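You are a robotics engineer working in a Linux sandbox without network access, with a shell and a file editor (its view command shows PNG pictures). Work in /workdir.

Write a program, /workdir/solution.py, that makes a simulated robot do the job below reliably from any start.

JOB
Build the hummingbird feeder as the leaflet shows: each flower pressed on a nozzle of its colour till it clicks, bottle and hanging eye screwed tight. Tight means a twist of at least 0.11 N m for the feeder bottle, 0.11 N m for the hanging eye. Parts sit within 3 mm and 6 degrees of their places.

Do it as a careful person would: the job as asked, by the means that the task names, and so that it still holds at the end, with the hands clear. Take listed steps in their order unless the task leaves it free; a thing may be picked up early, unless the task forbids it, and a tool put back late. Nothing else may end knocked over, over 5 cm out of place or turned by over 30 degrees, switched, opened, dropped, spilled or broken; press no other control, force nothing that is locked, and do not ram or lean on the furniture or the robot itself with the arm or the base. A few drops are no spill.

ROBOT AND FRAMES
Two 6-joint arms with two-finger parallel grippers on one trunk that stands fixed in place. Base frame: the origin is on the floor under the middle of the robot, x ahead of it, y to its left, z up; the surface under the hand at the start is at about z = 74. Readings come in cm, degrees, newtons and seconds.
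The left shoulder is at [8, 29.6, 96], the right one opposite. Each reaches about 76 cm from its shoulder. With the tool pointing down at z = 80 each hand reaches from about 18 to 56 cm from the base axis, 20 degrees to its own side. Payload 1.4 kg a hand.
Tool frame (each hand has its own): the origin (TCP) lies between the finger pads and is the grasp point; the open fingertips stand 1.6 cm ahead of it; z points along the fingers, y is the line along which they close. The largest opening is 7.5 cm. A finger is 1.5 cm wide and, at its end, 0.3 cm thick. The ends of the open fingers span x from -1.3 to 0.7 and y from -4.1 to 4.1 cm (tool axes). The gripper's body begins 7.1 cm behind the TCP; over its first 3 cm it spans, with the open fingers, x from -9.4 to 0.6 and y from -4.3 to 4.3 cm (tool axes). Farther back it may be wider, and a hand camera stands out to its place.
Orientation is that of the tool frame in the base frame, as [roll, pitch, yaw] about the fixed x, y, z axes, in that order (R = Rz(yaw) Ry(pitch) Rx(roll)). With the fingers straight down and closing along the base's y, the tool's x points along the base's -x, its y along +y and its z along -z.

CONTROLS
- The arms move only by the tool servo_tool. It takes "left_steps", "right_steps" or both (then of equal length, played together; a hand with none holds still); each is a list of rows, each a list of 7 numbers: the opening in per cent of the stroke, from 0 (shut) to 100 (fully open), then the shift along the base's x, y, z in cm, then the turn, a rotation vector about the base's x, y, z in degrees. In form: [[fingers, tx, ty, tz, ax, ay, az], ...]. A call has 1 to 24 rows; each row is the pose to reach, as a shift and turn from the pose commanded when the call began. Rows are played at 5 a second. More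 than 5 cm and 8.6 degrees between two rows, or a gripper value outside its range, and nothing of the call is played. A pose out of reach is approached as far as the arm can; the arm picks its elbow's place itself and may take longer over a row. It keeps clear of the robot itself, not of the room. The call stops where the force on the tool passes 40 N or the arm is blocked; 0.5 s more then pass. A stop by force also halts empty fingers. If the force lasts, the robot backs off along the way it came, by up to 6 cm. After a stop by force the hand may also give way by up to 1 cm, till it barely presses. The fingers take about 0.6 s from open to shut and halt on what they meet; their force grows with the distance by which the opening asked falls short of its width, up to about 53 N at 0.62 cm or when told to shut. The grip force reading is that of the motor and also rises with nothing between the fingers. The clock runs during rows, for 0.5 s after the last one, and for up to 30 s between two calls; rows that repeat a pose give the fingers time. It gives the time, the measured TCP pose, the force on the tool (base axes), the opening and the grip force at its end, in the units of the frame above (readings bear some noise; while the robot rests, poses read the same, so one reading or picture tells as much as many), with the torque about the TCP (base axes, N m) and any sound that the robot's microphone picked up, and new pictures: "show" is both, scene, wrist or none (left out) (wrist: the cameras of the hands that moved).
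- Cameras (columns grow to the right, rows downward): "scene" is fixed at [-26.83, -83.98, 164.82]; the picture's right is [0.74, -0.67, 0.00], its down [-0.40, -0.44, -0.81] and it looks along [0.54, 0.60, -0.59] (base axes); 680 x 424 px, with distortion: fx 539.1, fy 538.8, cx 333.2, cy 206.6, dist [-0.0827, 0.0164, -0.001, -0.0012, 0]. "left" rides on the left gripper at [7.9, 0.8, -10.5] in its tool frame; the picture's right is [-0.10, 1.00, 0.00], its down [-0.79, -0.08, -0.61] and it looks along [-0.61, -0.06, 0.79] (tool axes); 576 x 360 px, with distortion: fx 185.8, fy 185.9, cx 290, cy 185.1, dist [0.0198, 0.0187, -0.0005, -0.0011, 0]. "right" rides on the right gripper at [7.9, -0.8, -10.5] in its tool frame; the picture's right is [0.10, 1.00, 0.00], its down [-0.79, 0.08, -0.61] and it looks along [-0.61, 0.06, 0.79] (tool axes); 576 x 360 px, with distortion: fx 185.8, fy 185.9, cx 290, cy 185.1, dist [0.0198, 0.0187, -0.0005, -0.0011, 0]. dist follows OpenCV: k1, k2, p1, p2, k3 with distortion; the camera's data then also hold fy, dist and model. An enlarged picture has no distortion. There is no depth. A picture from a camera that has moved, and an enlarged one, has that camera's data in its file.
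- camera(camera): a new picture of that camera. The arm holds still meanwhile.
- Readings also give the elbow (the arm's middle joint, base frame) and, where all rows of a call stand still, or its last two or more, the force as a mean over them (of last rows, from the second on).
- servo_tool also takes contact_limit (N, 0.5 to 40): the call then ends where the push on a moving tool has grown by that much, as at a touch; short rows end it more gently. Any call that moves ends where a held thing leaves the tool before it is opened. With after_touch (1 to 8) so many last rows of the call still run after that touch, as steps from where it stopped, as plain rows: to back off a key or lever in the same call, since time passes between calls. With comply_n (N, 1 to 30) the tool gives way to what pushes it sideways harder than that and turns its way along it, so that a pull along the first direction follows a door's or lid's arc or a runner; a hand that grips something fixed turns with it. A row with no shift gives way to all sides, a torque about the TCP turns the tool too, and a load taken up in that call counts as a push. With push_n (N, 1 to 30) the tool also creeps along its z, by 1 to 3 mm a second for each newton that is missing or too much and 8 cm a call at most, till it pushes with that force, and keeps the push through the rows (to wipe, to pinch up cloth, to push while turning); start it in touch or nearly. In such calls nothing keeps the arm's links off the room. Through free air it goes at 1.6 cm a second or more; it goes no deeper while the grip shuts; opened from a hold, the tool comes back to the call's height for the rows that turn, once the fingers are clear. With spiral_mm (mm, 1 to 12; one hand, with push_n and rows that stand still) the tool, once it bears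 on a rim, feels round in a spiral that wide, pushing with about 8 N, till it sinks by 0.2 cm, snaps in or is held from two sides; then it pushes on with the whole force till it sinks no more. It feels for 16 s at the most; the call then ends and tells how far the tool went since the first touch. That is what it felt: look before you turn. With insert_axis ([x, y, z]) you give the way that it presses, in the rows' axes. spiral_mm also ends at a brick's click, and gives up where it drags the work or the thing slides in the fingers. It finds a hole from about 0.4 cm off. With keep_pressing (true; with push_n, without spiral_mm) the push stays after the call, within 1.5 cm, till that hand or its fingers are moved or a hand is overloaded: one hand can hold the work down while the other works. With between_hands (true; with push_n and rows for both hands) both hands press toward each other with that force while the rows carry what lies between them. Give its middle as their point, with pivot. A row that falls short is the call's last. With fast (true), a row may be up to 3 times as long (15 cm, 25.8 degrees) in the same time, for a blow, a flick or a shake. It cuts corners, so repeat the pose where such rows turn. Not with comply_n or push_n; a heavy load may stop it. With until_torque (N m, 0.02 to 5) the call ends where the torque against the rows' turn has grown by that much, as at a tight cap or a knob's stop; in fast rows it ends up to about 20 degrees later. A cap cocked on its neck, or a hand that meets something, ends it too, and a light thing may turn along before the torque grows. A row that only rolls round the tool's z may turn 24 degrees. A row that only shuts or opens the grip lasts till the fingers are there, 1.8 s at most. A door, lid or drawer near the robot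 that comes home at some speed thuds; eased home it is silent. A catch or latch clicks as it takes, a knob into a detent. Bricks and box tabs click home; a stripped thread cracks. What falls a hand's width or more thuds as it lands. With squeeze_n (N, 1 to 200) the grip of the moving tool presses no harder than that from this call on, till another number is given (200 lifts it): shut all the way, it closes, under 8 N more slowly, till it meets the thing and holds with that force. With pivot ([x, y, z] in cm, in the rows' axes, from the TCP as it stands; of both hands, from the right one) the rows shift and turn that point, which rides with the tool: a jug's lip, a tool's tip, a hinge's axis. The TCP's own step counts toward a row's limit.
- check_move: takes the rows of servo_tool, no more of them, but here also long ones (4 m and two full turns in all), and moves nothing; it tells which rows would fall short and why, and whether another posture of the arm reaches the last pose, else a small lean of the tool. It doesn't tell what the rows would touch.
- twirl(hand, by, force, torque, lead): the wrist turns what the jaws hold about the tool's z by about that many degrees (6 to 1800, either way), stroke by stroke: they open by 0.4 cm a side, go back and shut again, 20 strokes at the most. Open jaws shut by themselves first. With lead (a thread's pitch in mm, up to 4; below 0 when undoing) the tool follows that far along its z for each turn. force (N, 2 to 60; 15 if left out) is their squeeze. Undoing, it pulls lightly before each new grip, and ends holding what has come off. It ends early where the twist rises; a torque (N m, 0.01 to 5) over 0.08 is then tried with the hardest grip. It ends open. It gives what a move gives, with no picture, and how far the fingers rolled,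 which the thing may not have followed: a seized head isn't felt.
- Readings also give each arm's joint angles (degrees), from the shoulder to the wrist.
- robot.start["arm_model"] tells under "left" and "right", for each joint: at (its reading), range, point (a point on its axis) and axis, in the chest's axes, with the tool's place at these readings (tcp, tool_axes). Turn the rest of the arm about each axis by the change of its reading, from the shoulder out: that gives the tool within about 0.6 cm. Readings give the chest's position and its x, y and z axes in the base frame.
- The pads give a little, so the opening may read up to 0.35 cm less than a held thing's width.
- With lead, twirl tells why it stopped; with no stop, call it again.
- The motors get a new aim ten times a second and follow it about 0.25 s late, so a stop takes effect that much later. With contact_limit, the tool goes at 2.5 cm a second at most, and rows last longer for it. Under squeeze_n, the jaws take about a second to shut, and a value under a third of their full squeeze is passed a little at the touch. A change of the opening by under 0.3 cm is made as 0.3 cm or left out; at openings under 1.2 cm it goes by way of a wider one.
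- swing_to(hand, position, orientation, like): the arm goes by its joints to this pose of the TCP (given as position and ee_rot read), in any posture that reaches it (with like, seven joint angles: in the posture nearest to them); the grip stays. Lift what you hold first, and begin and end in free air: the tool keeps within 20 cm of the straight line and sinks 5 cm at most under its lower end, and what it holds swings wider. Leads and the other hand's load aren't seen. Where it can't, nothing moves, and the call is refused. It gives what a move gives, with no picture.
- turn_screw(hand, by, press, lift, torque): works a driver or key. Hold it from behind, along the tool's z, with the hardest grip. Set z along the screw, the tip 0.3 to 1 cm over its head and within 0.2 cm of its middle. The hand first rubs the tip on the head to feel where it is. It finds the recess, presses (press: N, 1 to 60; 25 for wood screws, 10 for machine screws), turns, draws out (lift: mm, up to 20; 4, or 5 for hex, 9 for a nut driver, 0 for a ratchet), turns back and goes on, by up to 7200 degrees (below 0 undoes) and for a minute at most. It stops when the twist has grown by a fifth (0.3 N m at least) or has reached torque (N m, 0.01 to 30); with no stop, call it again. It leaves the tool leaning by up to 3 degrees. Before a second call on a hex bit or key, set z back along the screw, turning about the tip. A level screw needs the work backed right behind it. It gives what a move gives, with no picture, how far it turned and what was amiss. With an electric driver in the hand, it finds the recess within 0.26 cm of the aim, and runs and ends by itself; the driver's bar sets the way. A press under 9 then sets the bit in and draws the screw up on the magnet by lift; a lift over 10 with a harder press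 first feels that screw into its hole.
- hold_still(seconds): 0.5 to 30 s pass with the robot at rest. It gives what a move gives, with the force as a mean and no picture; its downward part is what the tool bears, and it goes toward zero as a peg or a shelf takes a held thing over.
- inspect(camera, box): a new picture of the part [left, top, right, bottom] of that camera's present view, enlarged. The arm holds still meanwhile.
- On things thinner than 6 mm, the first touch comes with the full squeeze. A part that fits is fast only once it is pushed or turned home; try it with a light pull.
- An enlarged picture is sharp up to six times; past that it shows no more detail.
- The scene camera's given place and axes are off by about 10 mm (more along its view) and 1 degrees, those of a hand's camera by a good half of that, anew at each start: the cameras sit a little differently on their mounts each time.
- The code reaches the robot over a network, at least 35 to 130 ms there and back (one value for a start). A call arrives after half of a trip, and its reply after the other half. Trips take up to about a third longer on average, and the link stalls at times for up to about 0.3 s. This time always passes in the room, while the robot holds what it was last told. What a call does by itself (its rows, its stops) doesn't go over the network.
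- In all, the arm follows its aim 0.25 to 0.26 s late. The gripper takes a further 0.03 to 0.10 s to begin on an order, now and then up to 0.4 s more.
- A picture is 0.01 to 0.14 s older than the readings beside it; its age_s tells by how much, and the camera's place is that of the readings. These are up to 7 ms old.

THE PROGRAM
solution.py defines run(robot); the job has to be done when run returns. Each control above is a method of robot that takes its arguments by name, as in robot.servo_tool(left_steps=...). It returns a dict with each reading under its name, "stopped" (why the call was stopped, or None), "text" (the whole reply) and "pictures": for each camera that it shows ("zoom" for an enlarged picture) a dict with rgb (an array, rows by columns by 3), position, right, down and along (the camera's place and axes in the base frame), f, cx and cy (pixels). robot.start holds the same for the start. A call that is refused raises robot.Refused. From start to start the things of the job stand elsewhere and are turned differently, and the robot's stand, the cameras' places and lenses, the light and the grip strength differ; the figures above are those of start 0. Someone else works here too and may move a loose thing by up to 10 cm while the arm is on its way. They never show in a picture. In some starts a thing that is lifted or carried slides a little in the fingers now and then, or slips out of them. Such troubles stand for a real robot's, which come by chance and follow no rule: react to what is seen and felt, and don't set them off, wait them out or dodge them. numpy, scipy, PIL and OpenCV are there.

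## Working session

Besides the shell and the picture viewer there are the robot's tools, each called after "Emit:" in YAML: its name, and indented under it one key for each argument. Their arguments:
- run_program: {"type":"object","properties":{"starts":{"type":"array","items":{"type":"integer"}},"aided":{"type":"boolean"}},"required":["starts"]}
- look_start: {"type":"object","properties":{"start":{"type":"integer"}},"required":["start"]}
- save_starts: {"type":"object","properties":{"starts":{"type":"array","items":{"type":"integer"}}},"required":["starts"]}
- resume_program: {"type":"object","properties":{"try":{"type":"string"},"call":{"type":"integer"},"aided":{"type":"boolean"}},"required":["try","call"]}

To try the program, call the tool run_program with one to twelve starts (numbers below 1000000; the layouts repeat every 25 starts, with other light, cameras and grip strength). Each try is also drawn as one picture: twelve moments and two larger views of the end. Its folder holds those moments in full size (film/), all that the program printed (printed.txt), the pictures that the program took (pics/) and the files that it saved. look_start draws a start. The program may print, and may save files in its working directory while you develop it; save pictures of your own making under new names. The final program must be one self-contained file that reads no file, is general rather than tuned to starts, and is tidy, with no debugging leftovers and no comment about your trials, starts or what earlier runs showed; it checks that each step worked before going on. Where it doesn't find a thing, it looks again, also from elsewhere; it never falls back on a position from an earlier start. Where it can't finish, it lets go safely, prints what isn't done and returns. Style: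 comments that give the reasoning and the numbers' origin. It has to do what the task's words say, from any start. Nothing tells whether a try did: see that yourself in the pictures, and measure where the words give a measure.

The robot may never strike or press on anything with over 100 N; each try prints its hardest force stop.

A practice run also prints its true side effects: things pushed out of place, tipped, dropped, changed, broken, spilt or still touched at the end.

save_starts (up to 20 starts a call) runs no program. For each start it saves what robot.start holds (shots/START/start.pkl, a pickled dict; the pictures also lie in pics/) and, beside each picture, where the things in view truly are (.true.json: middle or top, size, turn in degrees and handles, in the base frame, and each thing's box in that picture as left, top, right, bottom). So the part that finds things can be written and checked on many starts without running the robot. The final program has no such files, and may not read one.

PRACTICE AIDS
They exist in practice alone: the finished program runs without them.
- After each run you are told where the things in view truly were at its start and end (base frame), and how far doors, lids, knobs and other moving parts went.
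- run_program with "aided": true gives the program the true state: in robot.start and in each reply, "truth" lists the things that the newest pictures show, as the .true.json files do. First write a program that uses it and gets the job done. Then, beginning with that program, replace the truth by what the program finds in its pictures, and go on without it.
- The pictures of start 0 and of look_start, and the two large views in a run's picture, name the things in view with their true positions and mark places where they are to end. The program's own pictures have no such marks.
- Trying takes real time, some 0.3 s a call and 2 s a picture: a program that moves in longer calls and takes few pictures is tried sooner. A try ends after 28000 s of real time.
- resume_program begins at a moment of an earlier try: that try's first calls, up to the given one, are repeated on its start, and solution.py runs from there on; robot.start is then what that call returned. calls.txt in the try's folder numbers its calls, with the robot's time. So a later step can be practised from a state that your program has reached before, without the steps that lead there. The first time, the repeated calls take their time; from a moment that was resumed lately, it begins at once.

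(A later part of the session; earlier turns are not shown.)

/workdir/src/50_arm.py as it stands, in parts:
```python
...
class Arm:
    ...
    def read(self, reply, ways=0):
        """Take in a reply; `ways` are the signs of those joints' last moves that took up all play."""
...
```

```bash
cd /workdir; python3 - <<'E'
import re,glob,numpy as np
np.set_printoptions(precision=2,suppress=True)
for f in sorted(glob.glob('/workdir/runs/05[689]_*/log.txt')+glob.glob('/workdir/runs/062_*/log.txt')):
    t=open(f).read()
    if 'STEP hanging eye' not in t: continue
    t=t[t.index('STEP hanging eye'):]
    for m in re.finditer(r'align (\w+) +off\[(.*?)\] err\[(.*?)\].*?\n(.*?)touch_on \w+ +(True|False) off\[(.*?)\].*?\n',t,re.S):
        body=m[4]; mv=re.findall(r'\] [rl] n\d+ at\[(.*?)\] off\[(.*?)\] F\[(.*?)\]',body)
        if len(mv)<3: continue
        P=[np.array(k[0].split(),float) for k in mv]
        fits=re.findall(r'fit\[\d+\] (?:right|left) (?:hood|ant cup|bottle) n\d+ q([\d.]+) s[\d.]+ d\[(.*?)\]',body)
        d=sum(np.array(k[1].split(),float)[:3] for k in fits if float(k[0])>.36)
        true=np.array(m[2].split(),float)-np.array(m[3].split(),float)
        print(f.split('/')[-2],m[1][0],m[5],'true off',true[:2],'hand %.2f'%np.linalg.norm((P[2]-P[1])[:2]),(P[2]-P[1]),'feeder',d,'F',mv[2][2])
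E
```

```text
056_start12 r True true off [0.05 0.13] hand 0.58 [ 0.58 -0.03 -0.01] feeder [0.29 0.07 0.01] F -4.1, 1.2, 1.9
056_start15 r True true off [-0.01 -0.03] hand 0.78 [0.43 0.65 0.13] feeder [0.27 0.44 0.17] F -2.1, -4.4, 2.8
056_start38 r True true off [0.02 0.12] hand 0.78 [0.46 0.63 0.08] feeder [0.23 0.58 0.08] F -2.2, -4.4, 2.8
056_start42 r False true off [ 0.08 -0.36] hand 0.93 [ 0.69  0.62 -0.01] feeder [-0.31  0.81  0.09] F -3.3, -1.4, 2.1
056_start42 r True true off [ 0.06 -0.28] hand 0.89 [0.68 0.57 0.13] feeder [0.47 0.08 0.15] F -4.8, -2.6, 2.1
056_start43 r True true off [-0.01  0.2 ] hand 0.91 [0.41 0.81 0.13] feeder [-0.07  0.83  0.08] F -1.1, -4.3, 3.9
056_start44 r True true off [ 0.06 -0.31] hand 1.00 [-0.85 -0.53 -0.02] feeder [-0.86 -0.55 -0.01] F 4.0, 1.4, 1.2
056_start45 r True true off [0.13 0.12] hand 0.68 [0.68 0.08 0.07] feeder [ 0.25 -0.09 -0.19] F -4.3, 1.6, 1.7
056_start46 r True true off [ 0.05 -0.21] hand 0.89 [0.75 0.47 0.15] feeder [0.72 0.11 0.1 ] F -4.6, -1.6, 3.5
056_start47 r True true off [ 0.07 -0.05] hand 0.70 [-0.39  0.58  0.09] feeder [-0.43  0.27  0.05] F 0.3, -3.6, 3.3
056_start48 r True true off [-0.03 -0.12] hand 0.60 [ 0.49 -0.35  0.07] feeder [ 0.28 -0.45 -0.04] F -3.4, 1.0, 4.1
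058_start500 r True true off [-0.04 -0.19] hand 0.64 [0.52 0.38 0.08] feeder [ 0.12 -0.12  0.1 ] F -5.3, -2.6, 3.5
058_start501 r True true off [ 0.02 -0.27] hand 0.47 [ 0.36 -0.3   0.01] feeder [ 0.2  -0.59 -0.09] F -2.8, 1.2, 4.5
058_start502 l True true off [0.17 0.2 ] hand 0.47 [0.42 0.2  0.03] feeder [ 0.15  0.31 -0.02] F -3.8, 1.4, 2.4
058_start503 r True true off [ 0.15 -0.25] hand 0.63 [ 0.42 -0.47 -0.01] feeder [ 0.21 -0.59 -0.03] F -3.1, -0.4, 3.3
058_start504 r True true off [ 0.04 -0.2 ] hand 0.58 [ 0.4  -0.42  0.05] feeder [ 0.27 -0.49 -0.04] F -2.9, 1.0, 3.6
058_start505 r True true off [ 0.12 -0.27] hand 0.55 [ 0.35 -0.43  0.  ] feeder [ 0.08 -0.46 -0.09] F -3.2, 1.2, 4.1
058_start506 r True true off [ 0.01 -0.16] hand 0.51 [ 0.4  -0.31  0.  ] feeder [ 0.11 -0.44 -0.07] F -2.0, 3.2, 4.0
058_start507 r True true off [0.02 0.07] hand 0.94 [-0.8  -0.49  0.02] feeder [-0.81 -0.46  0.05] F 3.7, 1.8, 1.2
058_start508 r True true off [ 0.09 -0.08] hand 0.82 [-0.7  -0.43  0.08] feeder [-0.55 -0.72  0.05] F 5.3, 1.1, 0.7
058_start509 r True true off [ 0.07 -0.01] hand 0.62 [ 0.46 -0.41  0.04] feeder [ 0.24 -0.49 -0.05] F -0.4, 2.9, 4.7
058_start510 l True true off [0.06 0.08] hand 0.87 [ 0.67 -0.56  0.1 ] feeder [ 0.26 -0.16  0.1 ] F -5.4, 4.0, 2.5
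058_start511 r True true off [ 0.1  -0.05] hand 0.81 [0.26 0.77 0.1 ] feeder [-0.1   0.85  0.14] F 0.9, -5.6, 3.1
059_start512 r True true off [ 0.12 -0.15] hand 0.48 [ 0.48 -0.03  0.  ] feeder [ 0.59 -0.45 -0.02] F -5.1, -0.4, 1.9
059_start513 r True true off [0.01 0.12] hand 0.77 [-0.39 -0.66  0.16] feeder [-0.17 -0.48  0.04] F 1.6, 4.9, 0.4
059_start514 r True true off [ 0.   -0.29] hand 0.71 [ 0.55 -0.45  0.05] feeder [ 0.34 -0.64  0.  ] F -1.9, 2.4, 5.0
059_start515 r True true off [-0.11  0.16] hand 0.89 [0.43 0.78 0.04] feeder [0.02 0.93 0.07] F -2.2, -4.1, 2.4
059_start516 r True true off [-0.15 -0.03] hand 0.77 [0.61 0.47 0.08] feeder [0.3  0.33 0.06] F -4.9, -2.0, 2.8
059_start517 r True true off [ 0.01 -0.08] hand 0.70 [0.56 0.42 0.1 ] feeder [0.26 0.16 0.09] F -4.5, -1.3, 4.2
059_start518 r True true off [ 0.12 -0.2 ] hand 0.98 [0.88 0.42 0.22] feeder [0.33 0.19 0.16] F -4.4, -2.1, 2.8
059_start519 r True true off [ 0.04 -0.14] hand 0.86 [0.77 0.38 0.07] feeder [ 0.48 -0.07  0.05] F -4.1, -1.4, 2.6
059_start520 r True true off [-0.07  0.04] hand 0.66 [-0.48  0.45 -0.04] feeder [-0.77  0.25 -0.05] F 3.2, -0.6, 2.2
059_start521 r True true off [-0.01  0.18] hand 0.96 [-0.58 -0.76  0.07] feeder [-0.56 -0.52  0.13] F 1.1, 2.7, 1.8
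059_start522 r True true off [ 0.04 -0.27] hand 0.88 [ 0.82  0.32 -0.05] feeder [0.06 1.06 0.02] F -4.6, -0.9, 2.8
059_start523 r True true off [-0.15  0.08] hand 0.57 [ 0.44 -0.37  0.04] feeder [ 0.18 -0.45 -0.06] F -1.8, 1.8, 3.8
062_start512 r True true off [-0.05 -0.24] hand 0.85 [-0.83  0.17  0.05] feeder [-0.85 -0.04 -0.01] F 4.0, -0.7, 1.9
062_start514 r True true off [-0.13 -0.29] hand 0.87 [-0.74  0.46 -0.06] feeder [-0.79  0.14 -0.12] F 3.3, 0.4, 1.8
062_start519 r True true off [ 0.05 -0.28] hand 0.69 [0.59 0.36 0.07] feeder [ 0.28  0.12 -0.02] F -3.0, -1.8, 2.6
062_start522 r True true off [ 0.03 -0.15] hand 0.89 [0.81 0.37 0.05] feeder [0.23 0.33 0.12] F -4.4, -0.8, 2.2
062_start523 r False true off [0.45 0.41] hand 0.74 [ 0.52 -0.52  0.07] feeder [-0.39 -0.87 -0.74] F -3.0, 0.2, 3.3
062_start523 r True true off [-0.14  0.01] hand 0.66 [ 0.47 -0.46  0.08] feeder [ 0.2  -0.39  0.03] F -4.4, 0.6, 0.6
062_start537 r False true off [-0.08 -0.26] hand 0.50 [ 0.48 -0.15  0.  ] feeder [ 0.18 -0.34 -0.02] F -4.3, 0.5, 0.6
062_start537 r True true off [ 0.08 -0.42] hand 0.39 [ 0.38 -0.09 -0.03] feeder [ 0.03 -0.05 -0.08] F -3.8, 0.8, 2.1
062_start537 r True true off [0.14 0.08] hand 1.03 [0.68 0.77 0.1 ] feeder [0.65 0.89 0.16] F -2.2, -5.4, 2.7
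```

```bash
cd /workdir; ls; wc -l src/*.py; grep -n "def touch_on" -A95 src/80_assembly.py
```

```text
dev
pics
runs
shots
solution.py
src
start0
    12 src/00_head.py
   180 src/10_geometry.py
   212 src/20_shapes.py
   211 src/30_vision.py
    86 src/35_search.py
   135 src/40_beliefs.py
   247 src/50_arm.py
   268 src/60_bench.py
   128 src/65_survey.py
   453 src/70_handling.py
   462 src/80_assembly.py
  2394 total
291:    def touch_on(self, arm, goal, seat, aim):
292-        """Set the part on its thread's start and move it a little: if the thread has taken, the feeder comes along.
293-
294-        The start of a thread holds a pull of about 3 N, enough for the basin but not for the whole
295-        feeder. So the bottle is lifted, and the eye is moved sideways, where a loose one slides on the stem.
296-        """
297-        arm.home, T = True, shifted(self.holding(arm, goal, seat, 0), aim)
298-        for push in (0, LIGHT_PUSH):
299-            arm.slide(T, 0.25, push, eased=True)
300-        T, stand, level = arm.pose(), self.basin.pose(), self.offset(arm, goal, seat)[2]
301-        if arm.held is self.eye:
302-            aside = unit(T[:3, 1] * [1, 1, 0])
303-            arm.slide(shifted(T, np.copysign(1.3, aside @ self.way_to_site()) * aside), 0.3, LIGHT_PUSH, eased=True)
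304-        else:
305-            arm.slide(shifted(T, 1.2 * UP), 0.4, 0, eased=True)
306-        self.basin.unsettle([.4, .4, .5 * (arm.held is self.bottle), 1, 1, 0])
307-        try:
308-            self.see_feeder(arm)
309-            arm.home = length(self.offset(arm, goal, seat) - level * UP) < 0.4
310-        finally:
311-            self.basin.put(None, shifted(stand, (self.basin.place - stand[:3, 3]) * [1, 1, 0]), on_table(0.3, 0))
312-            if arm.home:
313-                arm.descend(self.holding(arm, goal, seat, level - 0.1), 0.4)
314-        if arm.home:
315-            self.shove(arm)
316-        return arm.home
317-
318-    def tighten(self, arm, thing, host):
319-        """Turn a part stroke by stroke; returns the twist that it took in the last one.
320-
321-        The feeder is held by its friction on the table alone, so it turns along once the thread is
322-        tight, at a twist that grows with the push: about 0.01 N m for each N. Nothing can strip.
323-        """
324-        part, twist = thing.part, 0.0
325-        while self.turned[part] < THREADS[part] - 60:
326-            early = self.turned[part] < THREADS[part] - 400
327-            self.running[part] += self.stroke(arm, thing, host, 10) * early
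328-        for push in (20, 24, 27, 30):
329-            if twist < TIGHT:
330-                # What the joints' own friction adds to the reading is known from the easy turns.
331-                twist = np.median(self.stroke(arm, thing, host, push)) - np.median(self.running[part])
332-        return twist
333-
334-    def screw(self, thing, host):
335-        """Screw the bottle on the post, or the eye on the stem."""
336-        arm, part = self.right, thing.part
337-        if thing.parent is not host:
338-            # The bottle is stood up first; the lying eye can only be brought from the side.
339-            goal = self.goal_for(thing, host, (-12, 12) if part is BOTTLE else (-88, 88))
340-            self.turned[part], self.running[part] = 0, []
341-            self.height_of(self.mount(thing, goal, self.touch_on, 0.1), thing)
342-        # From now on the feeder's turn on the table is not known, and no longer matters.
343-        for rider in self.flowers + [self.cover]:
344-            rider.tracked = False
345-        twist = self.tighten(arm, thing, host)
346-        arm.grip(2 * part.radius + 2.2)
347-        arm.refuge = arm.place + GRIPS[part][0][3] * UP
348-        arm.withdraw()
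349-        thing.unsettle([0, 0, .4, 0, 0, 0])
350-        height = self.height_of(arm, thing)
351-        if twist < TIGHT or height > 0.35:
352-            raise Trouble(f'the {thing.name} takes {twist:.2f} N m and is {height:.1f} cm above its seat')
353-        print(f'The {thing.name} is tight, at {twist:.2f} N m.')
354-
355-    def cover_risen(self):
356-        """A jolt of the feeder can throw the loose cover up on the bottle's cap; its flowers then show a cm higher."""
357-        view = self.picture(self.scene, apply(self.basin.pose(), BASIN.skin))
358-        self.measure_all(view, self.family(self.basin))
359-        return self.colour_fits(view, 1).max() > max(0.8, self.colour_fits(view).max() + 0.1)
360-
361-    def free_hands(self):
362-        """Take the hands back from whatever they touch, and put down what they hold."""
363-        for arm in self.arms:
364-            if arm.held is not None:
365-                with contextlib.suppress(Trouble):  # the fingers meet if the thing is gone
366-                    arm.grip(0)
367-            if arm.refuge is not None:
368-                arm.relax()
369-                if arm.held is None:
370-                    arm.grip(max(arm.opening, arm.gap + 1.2, 3))
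371-                arm.withdraw()
372-        for arm in self.arms:
373-            if arm.held is not None:
374-                self.update(self.picture(arm.camera))
375-                self.sweep(self.scene)
376-                self.put_away(arm)
377-
378-    def put_away(self, arm):
379-        """Put the held thing on the table: in a steady rest if the grip allows one, else with the least fall."""
380-        thing, leaning = arm.held, []
381-        for hand in (pose(R=hand_axes(0, tilt)) for tilt in TILTS):
382-            T = hand @ thing.local()
383-            lowest = min(apply(T, thing.part.skin)[:, 2].min(), apply(hand, finger_points(FULL_GAP))[:, 2].min() - 0.4)
384-            leaning.append(pose((TABLE_Z + T[2, 3] - lowest) * UP, rz(-heading(T[:3, 2])) @ T[:3, :3]))
385-        for rest in steady_rests(thing.part) + sorted(leaning, key=lambda rest: apply(rest, thing.about)[2]):
386-            goal = self.berths(thing, rest)
```

```bash
cd /workdir; sed -n 1,290p src/80_assembly.py
```

```text
# ------------------------------------------------------ building the feeder

# For each part on the feeder: the height of its seat on its host, how far above that it is clear
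# of the host, and how far above it the post, nozzle or stem meets its hole. All from the shapes.
SEATS = {COVER: (2.62, 2.85, 2.8), YELLOW_FLOWER: (.4, .9, .86), WHITE_FLOWER: (.4, .9, .86), BOTTLE: (4.4, 1.1, 1.02),
         HOOD: (10.35, 6.3, 4.4), CUP: (13.75, 2.9, 2.8), EYE: (15.8, .85, .8)}
# Where the tries aim, along and across the scene camera's line of sight; its errors are mostly along it.
PECKS = [(0, 0), (0, 0), (-.17, 0), (.17, 0), (0, -.17), (0, .17), (-.32, 0), (.32, 0)]
# The turn that takes each thread from its start to its stop.
THREADS = {BOTTLE: 900, EYE: 1090}
STROKE_ROLL = 106
# The twist in N m that counts as tight: the 0.11 asked for, and twice the error of its reading.
TIGHT = 0.15
# The least score of a sighting right on a part's seat, where little else can be.
SEATED_SCORE = 1.25
# Pressing and turning move the feeder by a cm or two. If it is further off its site, someone has moved it.
DRIFT = 3
TRIES = 14


class Assembly(Handling):

    def __init__(self, robot):
        super().__init__(robot)
        self.turned = {BOTTLE: 0, EYE: 0}
        self.running = {BOTTLE: [], EYE: []}
        self.mounting = None

    def choose_site(self):
        """The place for the feeder that has the fewest things in its way."""
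        def cost(spot):
            crowd = sum((1000 if thing is self.dish else 20) + SITE_RADIUS - gap
                        for thing, gap in self.gaps_round(spot).items() if gap < SITE_RADIUS)
            return crowd + abs(self.right.distance(spot) - 33) + 0.5 * self.left.distance(spot)

        # Nearer than this, the command for a hard push on the near nozzles would lie in the platform.
        spots = grid(np.arange(30.5, 36), np.arange(-14, 0), [TABLE_Z])
        spots = spots[(np.abs(self.right.distance(spots) - 32.5) < 2.5) & (self.left.distance(spots) < 46.5)]
        self.site = min(spots, key=cost)

    def gaps_round(self, spot):
        return {t: length((apply(t.pose(), t.part.skin) - spot)[:, :2]).min() for t in self.things
                if t.found and t.parent is None and t is not self.basin}

    def way_to_site(self):
        return (self.site - self.basin.place) * [1, 1, 0]

    def place_basin(self):
        if self.site is None:
            self.choose_site()
        for _ in range(10):
            thing, gap = min(self.gaps_round(self.site).items(), key=lambda item: item[1])
            if gap < SITE_RADIUS - 1 and thing is not self.dish:
                self.fetch(thing)
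        if length(self.way_to_site()) > 1.5:
            goal = Goal(None, spun(pose(self.site)))
            self.set_down(self.take(self.basin, goal), goal)
            self.jostle(0.3)
        if length(self.way_to_site()) > 1.5:
            raise Trouble('the basin is not where it was to go')

    def goal_for(self, thing, host, slants, places=((0, 0, 0),)):
        """The goal of a part's seats on its host; a screwed part is brought to the start of its thread."""
        z, clear, catch = SEATS[thing.part]
        start = catch if thing.part in THREADS else 0
        seats = [seat for place in places for seat in spun(pose([*place[:2], z + start]), 10)]
        return Goal(host, seats, clear - start, slants)

    def see_feeder(self, arm):
        """Measure the feeder and the held part together, from the hand and from the scene camera."""
        feeder, held = self.family(self.basin), [arm.held] if arm.held else []
        points = np.vstack([apply(t.pose(), t.part.skin) for t in feeder + held])
        views = self.picture(arm.camera), self.picture(self.scene, points)
        for _ in range(2):
            seen = [thing for view in views for thing in self.measure_all(view, feeder + held)]
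            if set(seen) & set(feeder):
                return seen
            self.jostle(1.5)
        self.basin.lose()
        raise Trouble('the feeder is not where it was')

    def jostle(self, shift):
        """Allow for the feeder having slid on the table, and the cover on the basin."""
        self.basin.unsettle(on_table(shift, 0))
        if self.cover.parent is self.basin:
            self.cover.unsettle([.04, .04, 0, 0, 0, 8 * shift])

    def offset(self, arm, goal, seat):
        """Where the held part is from its seat: how far beside the seat's axis, and how far up it."""
        height = (arm.held.place - goal.pose(seat)[:3, 3]) @ goal.host.pose()[:3, 2]
        return arm.held.place - goal.pose(seat, height)[:3, 3] + height * UP

    def align(self, arm, goal, seat, aim):
        """Hold the part right over its seat, with its hole just clear of the post, nozzle or stem."""
        _, clear, catch = SEATS[arm.held.part]
        near = goal.clear - (clear - catch) + 0.65
        for k in range(8):
            self.see_feeder(arm)
            offset = self.offset(arm, goal, seat) - aim
            miss = length(offset[:2])
            if miss > 3:
                raise Trouble('the feeder stands otherwise than it did')
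            if k and miss < max(0.1, 0.04 * k) and offset[2] < near + 1:
                return
            # The hood's skirt comes down round the stem only when it is roughly in place.
            arm.settle(shifted(self.holding(arm, goal, seat, near if miss < 1 else goal.clear + 0.6), aim), -UP, 0.08)
            arm.refuge = self.holding(arm, goal, seat, goal.clear + 1.6)[:3, 3]
            self.see_held(arm, 0.2)
        raise Trouble(f'the {arm.held.name} does not come to rest over its seat')

    def mount(self, thing, goal, lower, sure):
        """Aim a part at its post, nozzle or stem and `lower` it until that says that it is on; returns the arm.

        Its height is then known to within `sure`. A part that may be fast on the feeder is let go
        there whatever goes wrong, or the hand would carry the feeder off.
        """
        arm = self.take(thing, goal)
        arm.home, self.mounting = False, (thing, goal)
        seat = self.carry(arm, goal)
        try:
            for peck in PECKS:
                aim = rz(heading(self.site - self.scene.place)) @ [*peck, 0]
                self.see_held(arm)
                self.align(arm, goal, seat, aim)
                self.jostle(0.1)
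                arm.home = lower(arm, goal, seat, aim)
                if arm.home:
                    return arm
                arm.slide(self.holding(arm, goal, seat, goal.clear + 1))
                self.jostle(0.2)
            raise Trouble(f'the {thing.name} does not find its hole')
        finally:
            if arm.home:
                turn = rz(heading((inverse(goal.host.pose()) @ thing.pose())[:3, 0]))
                self.let_go(arm, thing, goal.host, pose(seat[:3, 3], turn), [.06, .06, sure, 1, 1, 3])
                self.jostle(0.3)
                arm.withdraw()

    def height_of(self, arm, thing):
        """How far a part on the feeder is seen above its seat."""
        for _ in range(2):
            seen = [thing in self.see_feeder(arm)] + [self.look(camera, thing) for camera in (arm.camera, self.scene)]
            if any(seen):
                return thing.local()[2, 3] - SEATS[thing.part][0]
            thing.unsettle([.2, .2, .8, 4, 4, 15])
        thing.lose()
        raise Trouble(f'the {thing.name} is not on the feeder')

    def slip_on(self, arm, goal, seat, aim):
        catch = SEATS[arm.held.part][2]
        arm.descend(shifted(self.holding(arm, goal, seat, catch - 1), aim), 0.3)
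        if self.offset(arm, goal, seat)[2] > catch - 0.5:
            return False
        # From here the post or stem leads it.
        arm.descend(shifted(arm.pose(), (-0.2 - self.offset(arm, goal, seat)[2]) * UP), 0.5)
        return self.offset(arm, goal, seat)[2] < 0.6

    def stack(self, thing, host):
        """Lower the cover over the post, or the hood or the cup over the stem."""
        arm = max(self.arms, key=lambda arm: arm.place[0])
        if thing.parent is not host:
            arm = self.mount(thing, self.goal_for(thing, host, (-22, 55)), self.slip_on, 0.25)
        if abs(self.height_of(arm, thing)) > 0.35:
            raise Trouble(f'the {thing.name} is not down on its seat')

    def free_nozzles(self, part):
        taken = [flower.local()[:2, 3] for flower in self.flowers if flower.parent is self.cover]
        places = [nozzle_place(k) for k in range(part is WHITE_FLOWER, 6, 2)]
        return [place for place in places if all(length(place[:2] - other) > 2 for other in taken)]

    def tell_nozzles(self):
        """A flower is pressed on for good, so look from more places if the nozzles' colours are not yet seen."""
        for arm, lookout in itertools.product(self.arms[::-1], LOOKOUTS):
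            if not self.nozzles_told and self.look_out(arm, lookout):
                self.see_feeder(arm)
        if not self.nozzles_told:
            self.cover.lose()
            raise Trouble('no nozzles are seen on the basin')

    def straighten(self, arm, goal, seat):
        """A flower that has turned in the fingers jams on its nozzle, so turn the hand till it is upright again."""
        arm.relax()
        self.jostle(0.3)
        self.see_held(arm, 2.5)
        self.see_feeder(arm)
        if not self.choose_seat(arm, arm.held, arm.held.local(), arm.gap, Goal(goal.host, [seat])):
            raise Trouble(f'the {arm.held.name} has turned too far in the fingers')
        arm.slide(self.holding(arm, goal, seat, self.offset(arm, goal, seat)[2]), 0.3, LIGHT_PUSH, eased=True)

    def press_on(self, arm, goal, seat, aim):
        """Push the flower down its nozzle, harder and harder until it clicks; nothing else shows that it is fast."""
        # Until it is met, a push also bends the soft arm towards its foot; so the nozzle's tip goes in first.
        arm.descend(shifted(self.holding(arm, goal, seat, 0.4), aim), 0.3)
        arm.slide(shifted(self.holding(arm, goal, seat, 0.2), aim), 0.3, push=5)
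        for push in (11, 17, 23, 29):
            if arm.home or self.offset(arm, goal, seat)[2] > 0.6:
                break
            arm.slide(arm.pose(), 0.5, push)
            if not arm.home:
                self.straighten(arm, goal, seat)
        return arm.home

    def fit_flower(self, part, count):
        """Press flowers of one colour on their nozzles until `count` of them are on."""
        loose = [flower for flower in self.flowers if flower.part is part and flower.parent is None]
        if 3 - len(loose) >= count:
            return
        if length(self.way_to_site()) > DRIFT:
            self.place_basin()
        if self.cover.parent is not self.basin:
            self.stack(self.cover, self.basin)
        self.tell_nozzles()
        flower = min(loose, key=lambda flower: min(arm.distance(flower.place) for arm in self.arms))
        # Held at more of a slant, it would turn in the fingers when pressed.
        goal = self.goal_for(flower, self.cover, (-12, 22), self.free_nozzles(part))
        self.see_feeder(self.mount(flower, goal, self.press_on, 0.03))

    def arc(self, arm, axis, until, step):
        """Joint readings that turn the upright tool about an upright axis as far as the roll `until`."""
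        T, path = arm.pose(), []
        T = pose(axis) @ pose(R=turn_onto(T[:3, 2], -UP)) @ pose(-axis) @ T
        for k in range(40):
            q = arm.joints(pose(axis, rz(step * k)) @ pose(-axis) @ T)
            if k and (q[5] - until) * step > 0:
                break
            path.append(q)
        return path

    def regrip(self, arm, thing):
        """Take a part that sits on its thread from above, with the wrist turned far back."""
        def best_grasp():
            options = [(arm.joints(grasp.T)[5], grasp) for grasp in grasps(thing, [0])]
            return max((option for option in options if option[0] < STROKE_ROLL + 3), key=lambda option: option[0])

        def in_hand(grasp):
            return length(arm.place - grasp.T[:3, 3]) < 1.2 and angle_between(arm.pose()[:3, 2], -UP) < 8

        roll, grasp = best_grasp()
        if in_hand(grasp):
            arm.grip(2 * thing.part.radius + 2.2)
            arm.follow(self.arc(arm, apply(thing.pose(), grasp.point), roll, 18), fast=True)
            if not self.measure_all(self.picture(arm.camera), self.family(thing)):
                self.see_feeder(arm)
            grasp = best_grasp()[1]
        if in_hand(grasp):
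            arm.settle(shifted(grasp.T, 0.3 * UP), -UP, 0.15)
        else:
            if arm.refuge is not None:
                arm.withdraw()
            self.take_turn(arm)
            arm.opening = min(FULL_GAP, 2 * thing.part.radius + 1.8)
            self.hover(arm, grasp)
        self.close_on(arm, grasp)

    def shove(self, arm):
        """Slide a feeder that has been moved back to its site, by the part held on its thread; true if so."""
        start, stand = arm.pose(), self.basin.pose()
        for shift in (self.way_to_site(), 0.6 * self.way_to_site()):
            if length(shift) > DRIFT and leeway(arm.joints(shifted(start, shift), 1, 0)) > -3:
                arm.slide(shifted(start, shift), 0.6, LIGHT_PUSH, eased=True)
                self.basin.put(None, shifted(stand, (arm.place - start[:3, 3]) * [1, 1, 0]), on_table(0.5, 0))
                return True
        return False

    def wind(self, arm, thing, push):
        """Turn the held part clockwise as far as the wrist goes; returns the twists read."""
        path, twists = self.arc(arm, apply(thing.pose(), GRIPS[thing.part][0][0] * UP), -STROKE_ROLL, -7), []
        arm.follow(path[:1], 1, push)
        for first in range(1, len(path), 6):
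            arm.follow(path[first:first + 6], 3, push)
            twists.append(arm.twist)
        self.turned[thing.part] += 7 * (len(path) - 1)
        return twists

    def stroke(self, arm, thing, host, push):
        """Grip a part anew, wind it on and let go of it on its thread, whatever happens; returns the twists read."""
        for shoved in (False, True):
            self.regrip(arm, thing)
            try:
                if shoved or not self.shove(arm):
                    return self.wind(arm, thing, push)
            finally:
                z, _, catch = SEATS[thing.part]
                z += catch * max(0, 1 - self.turned[thing.part] / THREADS[thing.part])
                turn = rz(heading((inverse(host.pose()) @ thing.pose())[:3, 0]))
                self.let_go(arm, thing, host, pose(z * UP, turn), [.03, .03, .15, .3, .3, 4])
                self.jostle(0.35)
```

```bash
cd /workdir; sed -n 386,470p src/80_assembly.py; cat src/50_arm.py
```

```text
            goal = self.berths(thing, rest)
            if self.choose_seat(arm, thing, thing.local(), arm.gap, goal):
                return self.set_down(arm, goal, rest)
        raise Trouble(f'no place is found for the {thing.name}')

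    def look_on_seat(self, camera, thing, goal):
        """A part that has left the hand may have dropped over its post or stem."""
        T = goal.pose(goal.seats[0])
        view = self.picture(camera, apply(T, thing.part.skin))
        score, U, _ = sighting(view, thing.part, pose(T[2, 3] * UP), apply(T, thing.about), self.bodies(camera))
        if score > SEATED_SCORE and length(np.subtract(*view.pixels([U[:3, 3], T[:3, 3]]))) < view.scale(T[:3, 3]):
            turn = rz(heading((inverse(goal.host.pose()) @ U)[:3, 0]))
            thing.put(goal.host, pose(goal.seats[0][:3, 3], turn), [.06, .06, .4, 1, 1, 10])

    def recover(self):
        """After a failure: hands back and empty, and every part found again."""
        self.nozzles_told = False
        self.free_hands()
        for camera in [arm.camera for arm in self.arms if arm.place[0] > 22] + [self.scene]:
            if camera is not self.scene:
                self.update(self.picture(camera))
            if self.mounting and self.mounting[0] in self.missing() and self.mounting[0] not in self.flowers:
                self.look_on_seat(camera, *self.mounting)
        self.sweep(self.scene)
        self.hunt()

    def steps(self):
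        """The leaflet's steps, in its order."""
        return [('finding the parts', self.survey),
                ('basin', self.place_basin),
                ('cover', self.stack, self.cover, self.basin),
                *[(f'{part.name} {count}', self.fit_flower, part, count)
                  for part in (YELLOW_FLOWER, WHITE_FLOWER) for count in (1, 2, 3)],
                ('bottle', self.screw, self.bottle, self.basin),
                ('hood', self.stack, self.hood, self.bottle),
                ('ant cup', self.stack, self.cup, self.bottle),
                ('hanging eye', self.screw, self.eye, self.bottle)]

    def attempt(self, name, step, *arguments):
        """Do a step, trying again after each failure; false if it cannot be done."""
        vain_hunts = 0
        for tries in range(TRIES):
            self.whim = 4.0 * tries
            try:
                if tries:
                    self.recover()
                step(*arguments)
                return True
            except (Trouble, self.robot.Refused, np.linalg.LinAlgError) as trouble:
                print(f'{name}: {trouble}')
                vain_hunts += isinstance(trouble, Gone)
            if vain_hunts == 2:
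                break
        return False

    def clear_hands(self):
        for tries in range(3):
            self.whim = 10.0 * tries
            try:
                self.free_hands()
                for arm in sorted(self.arms, key=lambda arm: -arm.place[0]):
                    self.park(arm)
                return
            except Trouble as trouble:
                print(f'clearing the hands: {trouble}')


def run(robot):
    job = Assembly(robot)
    steps = job.steps()
    while steps and job.attempt(*steps[0]):
        steps.pop(0)
    job.clear_hands()
    if steps:
        print('Not done: ' + ', '.join(step[0] for step in steps))
    else:
        print('Not done: the cover has risen from the basin.' if job.cover_risen() else 'The feeder is built.')


# -------------------------------------------------------------------- arms

FULL_GAP = 7.5
EMPTY_GAP = 0.35  # half of the thinnest place that is gripped, the eye's ring
# N m per radian, from the force readings against the joints' lag behind their commands.
JOINT_STIFFNESS = np.array([80, 80, 80, 10, 10, 10])
# What may be wrong in an arm's readings, as (usual value, deviation): the joints' zeros, the
# seat of its foot, the seat of the gripper, sag under its own weight, and a rest that changes
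# with the posture. Together they make the 2 to 6 degrees that the readings are said to be off.
ARM_ERRORS = np.array([(0, 2.2)] * 6
                      + [(0, .8), (0, .8), (0, .6), (-.4, 1), (-1.3, 1), (0, 1)]
                      + [(.1, .15), (0, .15), (-.35, .15), (0, .5), (-.3, .5), (0, .5)]
                      + [(.3, .4), (.3, .4), (.5, .6), (.4, .5)]
                      + [(0, .1)] * 3 + [(0, .25)] * 3)
# The play in the gears, as the hand's camera shows it: yaw and shoulder trail their readings by this much.
BACKLASH = np.array([.15, .055, 0, 0, 0, 0])
# How far friction usually holds each joint behind its command, from the readings of free moves.
SLACK = np.array([.3, .85, .42, .38, .28, .35])
# The soft arm swings on after a sudden halt, so the last row of a fine move is split in these shares.
EASING = (.55, .82, .95)
# With the elbow straighter than this, a brisk move leaves the arm swinging by centimetres that the
# readings do not show. So there the elbow goes only so many degrees a row, and every move is eased.
STRETCHED, ELBOW_PACE = 55, 1.2


class Arm:
    """One arm: where its tool truly is, and moves that allow for the joints' friction.

    A joint comes to rest behind its command by its `slack`, in the `way` it last moved, so that
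    much is added to every command. Rows are relative to the last command, which cannot be read
    and is lost at a stop; so each move through free air corrects both `command` and `slack`.
    """

    def __init__(self, robot, beliefs, side):
        self.robot, self.beliefs, self.side = robot, beliefs, side
        self.own = beliefs.add(ARM_ERRORS[:, 1], ARM_ERRORS[:, 0])
        self.foot = pose(arm_foot(side) - 6 * UP)
        self.way, self.lag = np.zeros(6), Beliefs()
        self.command_error, self.slack_error = self.lag.add([.4] * 3 + [.8] * 3), self.lag.add([.22] * 6)
        self.opening, self.held, self.width = FULL_GAP, None, 0.0
        self.home = False  # whether the held part is, or may be, fast on the feeder
        self.refuge = None  # the place in free air from which the tool has gone straight into close quarters
        self.command = self.aim = self.q = self.joints_read(robot.start)
        self.gap, self.twist = robot.start[side + '_finger_gap'], 0.0
        mount = inverse(forward(side, self.q)) @ picture_pose(robot.start['pictures'][side])
        self.camera = Camera(beliefs, side, self, mount, 0.5, 0.6)

    def joints_read(self, reply):
        turn = Rotation.from_euler('xyz', reply[self.side + '_ee_rot'], degrees=True).as_matrix()
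        return joints_for(self.side, pose(reply[self.side + '_position'], turn))

    def read(self, reply, ways=0):
        """Take in a reply; `ways` are the signs of those joints' last moves that took up all play."""
        q = self.joints_read(reply)
        q = np.clip(np.where(ways, q - ways, self.q), q - BACKLASH, q + BACKLASH)
        moved = length(q - self.q)
        keep = np.exp(-moved / 30) * (0.85 if moved > 0.2 else 1)
        self.beliefs.fade(self.own[22:], keep, (1 - keep ** 2) * np.diag(ARM_ERRORS[22:, 1] ** 2))
        # The last centimetre or two of reach that the readings show may not be there in truth.
        stretch = 0.06 * (min(q[2], STRETCHED) - min(self.q[2], STRETCHED)) * rz(q[0])[:, 0]
        self.beliefs.fade(self.own[22:25], 1, np.outer(stretch, stretch))
        # Sag and friction change with the load on the joints.
        keep = np.exp(-moved / 60)
        self.lag.fade(self.slack_error, keep, (1 - keep ** 2) * 0.22 ** 2 * np.eye(6))
        self.lag.fade(self.command_error, 1, (0.0015 * moved + 0.025) ** 2 * np.eye(6))
        self.q, self.gap, self.twist = q, reply[self.side + '_finger_gap'], reply[self.side + '_torque'][2]
        self.home = self.home or 'snap' in (reply.get('heard') or '')

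    @property
    def slack(self):
        return np.clip(SLACK + self.lag.x[self.slack_error], 0.05, 1.6)

    def numbers(self):
        return self.own

    def pose(self, x=None, q=None):
        """The true pose of the tool at the joint readings q."""
        errors, q = (self.beliefs.x if x is None else x)[self.own], self.q if q is None else q
        places, tool = skeleton(self.side, q)
        levers = (apply(tool, [-4, 0, -9.5]) - places) @ rz(q[0]) / 30
        q = q + errors[:6] + np.r_[0, errors[18:22] * [*levers[:3, 0], -levers[3, 1]], 0]
        T = self.foot @ pose(errors[6:9], rot(errors[9:12])) @ inverse(self.foot) @ forward(self.side, q)
        return nudged(T @ pose(errors[12:15], rot(errors[15:18])), errors[22:])

    @property
    def place(self):
        return self.pose()[:3, 3]

    def joints(self, T, rounds=2, most_lean=10):
        """The joint readings at which the tool truly has the pose T.

        High up or far out, wrist or elbow come to their ends; a steep tool then leans out a little, to keep its place.
        """
        q = joints_for(self.side, T)
        for _ in range(rounds):
            q = joints_for(self.side, T @ inverse(self.pose(q=q)) @ forward(self.side, q))
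        for _ in range(most_lean):
            if q[3] > highest(q)[3] - 2 or (q[2] < JOINT_LOW[2] and T[2, 2] < -0.7):
                T = nudged(T, np.r_[0, 0, 0, -rz(q[0])[:, 1]])
                q = joints_for(self.side, T @ inverse(self.pose(q=q)) @ forward(self.side, q))
        return q

    def bearing(self, point):
        return heading(point[:2] - self.foot[:2, 3])

    def distance(self, point):
        return length(point[..., :2] - self.foot[:2, 3])

    def bodies(self, with_links):
        solids = [(finger_solids(self.gap) + [PALM], self.pose())]
        if with_links:
            T = self.pose()
            chain = [self.foot[:3, 3] - 3 * UP, *skeleton(self.side, self.q)[0], apply(T, [-4.4, 0, -10])]
            links = [rod(a, b, 4.5) for a, b in zip(chain, chain[1:])]
            solids.append((links + [rod(apply(T, [0, 0, -12]), apply(T, CAMERA_PLACE), 1.8)], np.eye(4)))
        return solids

    def send(self, poses, ways=0, **options):
        """Play commanded poses as rows, in as many calls as it takes."""
        for first in range(0, len(poses), 24):
            start, batch = forward(self.side, self.command), poses[first:first + 24]
            rows = [[100 * self.opening / FULL_GAP, *change_between(start, T).tolist()] for T in batch]
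            try:
                reply = self.robot.servo_tool(**{self.side + '_steps': rows}, **options)
            except self.robot.Refused as refusal:
                self.aim = self.q
                raise Trouble(f'a move of the {self.side} hand was refused: {refusal}') from refusal
            self.read(reply, ways)
            self.command = joints_for(self.side, batch[-1])
            if reply['stopped'] or 'out of reach' in reply['text']:
                self.lag.fade(self.command_error, 1, np.eye(6))
            if reply['stopped']:
                self.command, self.aim, self.way = self.q, self.q, np.zeros(6)
                # Whatever stopped the arm may also hold it further off its readings than usual.
                self.beliefs.fade(self.own[22:], 1, np.diag(5 * ARM_ERRORS[22:, 1]) ** 2)
            if self.held is not None and (self.gap < EMPTY_GAP or 'left the tool' in (reply['stopped'] or '')):
                self.miss_load()
            if reply['stopped']:
                raise Trouble(f'the {self.side} hand was stopped: {reply["stopped"]}')

    def miss_load(self):
        """The held thing has slipped out. It may still stand between the fingers, so they leave straight upwards."""
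        thing, self.held, self.aim = self.held, None, self.q
        thing.lose()
        self.opening = min(FULL_GAP, self.width + 1.2)
        rise = TABLE_Z + thing.part.height + 2.5 - self.place[2]
        if rise > 0:
            self.refuge = self.place + rise * UP
        raise Trouble(f'the {thing.name} has left the {self.side} hand')

    def follow(self, path, pace=3.5, push=None, eased=False, fast=False):
        """Go through the joint angles in `path`, at most `pace` cm and 7 degrees a row.

        `push` is the force in N with which the tool shall bear down meanwhile; it is 0 for a
        move that may end in a touch and None for one through free air.
        """
        poses, command, run = [forward(self.side, self.command)], self.command, np.zeros(6)
        for q in path:
            way = np.where(np.abs(q - self.aim) > 0.1, np.sign(q - self.aim), self.way)
            run = run * (way == self.way) + np.abs(q - self.aim)
            aim = np.clip(q + way * self.slack + self.strain(q, push), JOINT_LOW - 3, JOINT_HIGH - 0.4)
            poses += self.rows_between(command, aim, pace, 20 if fast else 7)
            command, self.aim, self.way = aim, q, way
        ways, eased = self.way * (run > 0.5), eased or self.aim[2] < STRETCHED
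        end = [nudged(poses[-2], share * change_between(*poses[-2:])) for share in EASING if eased] + [poses[-1]] * 2
        self.send(poses[1:-1] + end, ways, **({'fast': True} if fast else {}))
        if push is None:
            self.aim = self.q
            self.learn_lag(ways)

    def learn_lag(self, ways):
        """Correct the command and the slack of the joints that moved by where the tool has come to rest."""
        here, command = forward(self.side, self.q), forward(self.side, self.command)
        J = slopes(lambda q: change_between(here, forward(self.side, q)), self.q)
        effect = np.c_[np.eye(6), -J * ways]
        # Even the same move ends 1 mm and 0.15 degrees a joint apart; a joint at rest is anywhere in its slack.
        noise = np.diag([.1] * 3 + [.05] * 3) ** 2 + (J * np.where(ways, .15, 1.5 * self.slack) ** 2) @ J.T
        surprise = change_between(command, forward(self.side, self.q + ways * self.slack))
        # Friction alone keeps the tool within about a cm of where it is expected.
        if length(surprise[:3]) > 1.5 + 2.5 * np.sqrt(self.lag.P[:3, :3].diagonal().max()):
            self.lag.fade(self.command_error, 1, 0.5 * np.eye(6))
            raise Blocked(f'the {self.side} hand was held back by {length(surprise[:3]):.1f} cm')
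        self.lag.weigh(effect, surprise, noise)
        self.command = joints_for(self.side, nudged(command, self.lag.x[self.command_error]))
        self.lag.x[self.command_error] = 0

    def strain(self, q, push):
        """How far each joint's command must lead for a force straight down at the TCP."""
        if not push:
            return 0
        levers = slopes(lambda q: forward(self.side, q)[2, 3], q) * np.degrees(0.01)
        return np.degrees(-push * levers / JOINT_STIFFNESS)

    def rows_between(self, a, b, pace, turn):
        if (a[2] - STRETCHED) * (b[2] - STRETCHED) < -1:
            border = a + (b - a) * (STRETCHED - a[2]) / (b[2] - a[2])
            return self.rows_between(a, border, pace, turn) + self.rows_between(border, b, pace, turn)
        count = 1 + int(abs(b[2] - a[2]) / ELBOW_PACE) * (a[2] + b[2] < 2 * STRETCHED)
        while True:
            poses = [forward(self.side, q) for q in np.linspace(a, b, count + 1)]
            steps = np.array([change_between(A, B) for A, B in zip(poses, poses[1:])])
            excess = max(length(steps[:, :3]).max() / pace, length(steps[:, 3:]).max() / turn)
            if excess <= 1:
                return poses[1:]
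            count = int(count * excess) + 1

    def line(self, T):
        """Joint readings along the straight way to T."""
        start = self.pose(q=self.aim)
        change = change_between(start, T)
        count = int(1 + max(length(change[:3]) / 2, length(change[3:]) / 10))
        return [self.joints(nudged(start, change * (k + 1) / count)) for k in range(count)]

    def slide(self, T, pace=1.0, push=None, eased=False):
        self.follow(self.line(T), pace, push, eased)

    def settle(self, T, onward, tolerance=0.12):
        """Come to T with every joint's slack taken up in the way it must move next, along `onward`."""
        for _ in range(4):
            q = self.joints(T)
            way = np.where(self.joints(shifted(T, onward)) >= q, 1, -1)
            self.follow([q - 0.7 * way, q], 1.5, eased=True)
            miss = self.place - T[:3, 3]
            if length(np.cross(miss, unit(onward))) < tolerance and length(miss) < 2.5 * tolerance:
                break

    def descend(self, T, pace=1.0):
        """Go straight to T, where the tool may touch something; what it falls short by is asked for once more."""
        way = unit(T[:3, 3] - self.place)
        self.slide(T, pace, 0, eased=True)
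        short = (T[:3, 3] - self.place) @ way
        if short > 0.25:
            self.slide(shifted(T, way * min(short, 0.6)), pace, 0, eased=True)

    def relax(self):
        """Stop pressing on whatever the tool touches."""
        self.follow([self.q], push=0)

    def withdraw(self):
        self.slide(pose(self.refuge, self.pose()[:3, :3]), 1.5)
        self.refuge = None

    def grip(self, opening, **options):
        self.opening = float(np.clip(opening, 0, FULL_GAP))
        self.send([forward(self.side, self.command)] * 3, **options)
```

```bash
cd /workdir; cat dev/f1.py; cat dev/mk dev/final dev/sum; ls dev | tr '\n' ' '
```

```text
def experiment(robot): whole(robot)
#!/bin/bash
cd /workdir; cat src/*.py dev/harness.py dev/h2.py dev/$1 > solution.py; python3 -m pyflakes solution.py 2>/dev/null | grep -v "redefinition" ; python3 -c "import ast;ast.parse(open('solution.py').read())"
#!/bin/bash
cd /workdir; cat src/*.py > solution.py; python3 -c "import ast;ast.parse(open('solution.py').read())"; wc -l solution.py
#!/bin/bash
for d in /workdir/runs/$1_*; do f=$d/log.txt
echo "== $(basename $d) snaps $(grep -c "'heard': 'snap" $f) other-sounds[$(grep -o "'heard': '[a-z ,]*'" $f | grep -v "'snap'" | sort | uniq -c | tr -s ' \n' ' ')] twist $(grep -o "twist [0-9.-]*" $f | cut -d' ' -f2 | tr '\n' ' ') False $(grep -c "False off" $f) turned $(grep -c "cover turned" $f) $(grep -x "risen\|seated" $f) draws $(grep -c "\] draw " $f) pinch $(grep -c "\] pinch " $f)"
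grep -n "^[a-z 0-9]*: " $f | cut -c1-160; grep "servo_tool [^N]" $f | grep -v "^stat" | cut -c1-160
done
a1.py a2.py a3.py a4.py a5.py a6.py a7.py a8.py a9.py al b1.py b2.py b3.py b4.py cal.pkl cand.pkl canda.pkl candb.pkl core.py d2.py d3.py dims.py e1.py e2.py e3.py e4.py e5.py ed.py f1.py fc1.py fc2.py fc3.py final final_050.py fm g1.py g2.py g3.py h2.py harness.py k0.py kfit.py kin.py l1.py l2.py l3.py lay.py lg lib0.py m1.py m2.py m3.py mk mont.py mounts.pkl n1.py n2.py n3.py n4.py n5.py n6.py off.py off2.py ov p1.py p2.py p3.py p4.py p5.py p6.py plot.py pm pp ps q1.py q2.py q3.py r38.py rec.py rg rp.py s1.py s10.py s11.py s2.py s3.py s4.py s5.py s6.py s7.py s8.py s9.py shapes0.py sm src_030 src_038 src_047 src_049 src_050 src_059 sum t1.py t2.py tb tc1.py tc2.py u1.py u2.py views.pkl vis0.py vis1.py x1.py x10.py x11.py x12.py x13.py x2.py x3.py x4.py x5.py x6.py x7.py x8.py x9.py xa.pkl xb.pkl xl.py 
```

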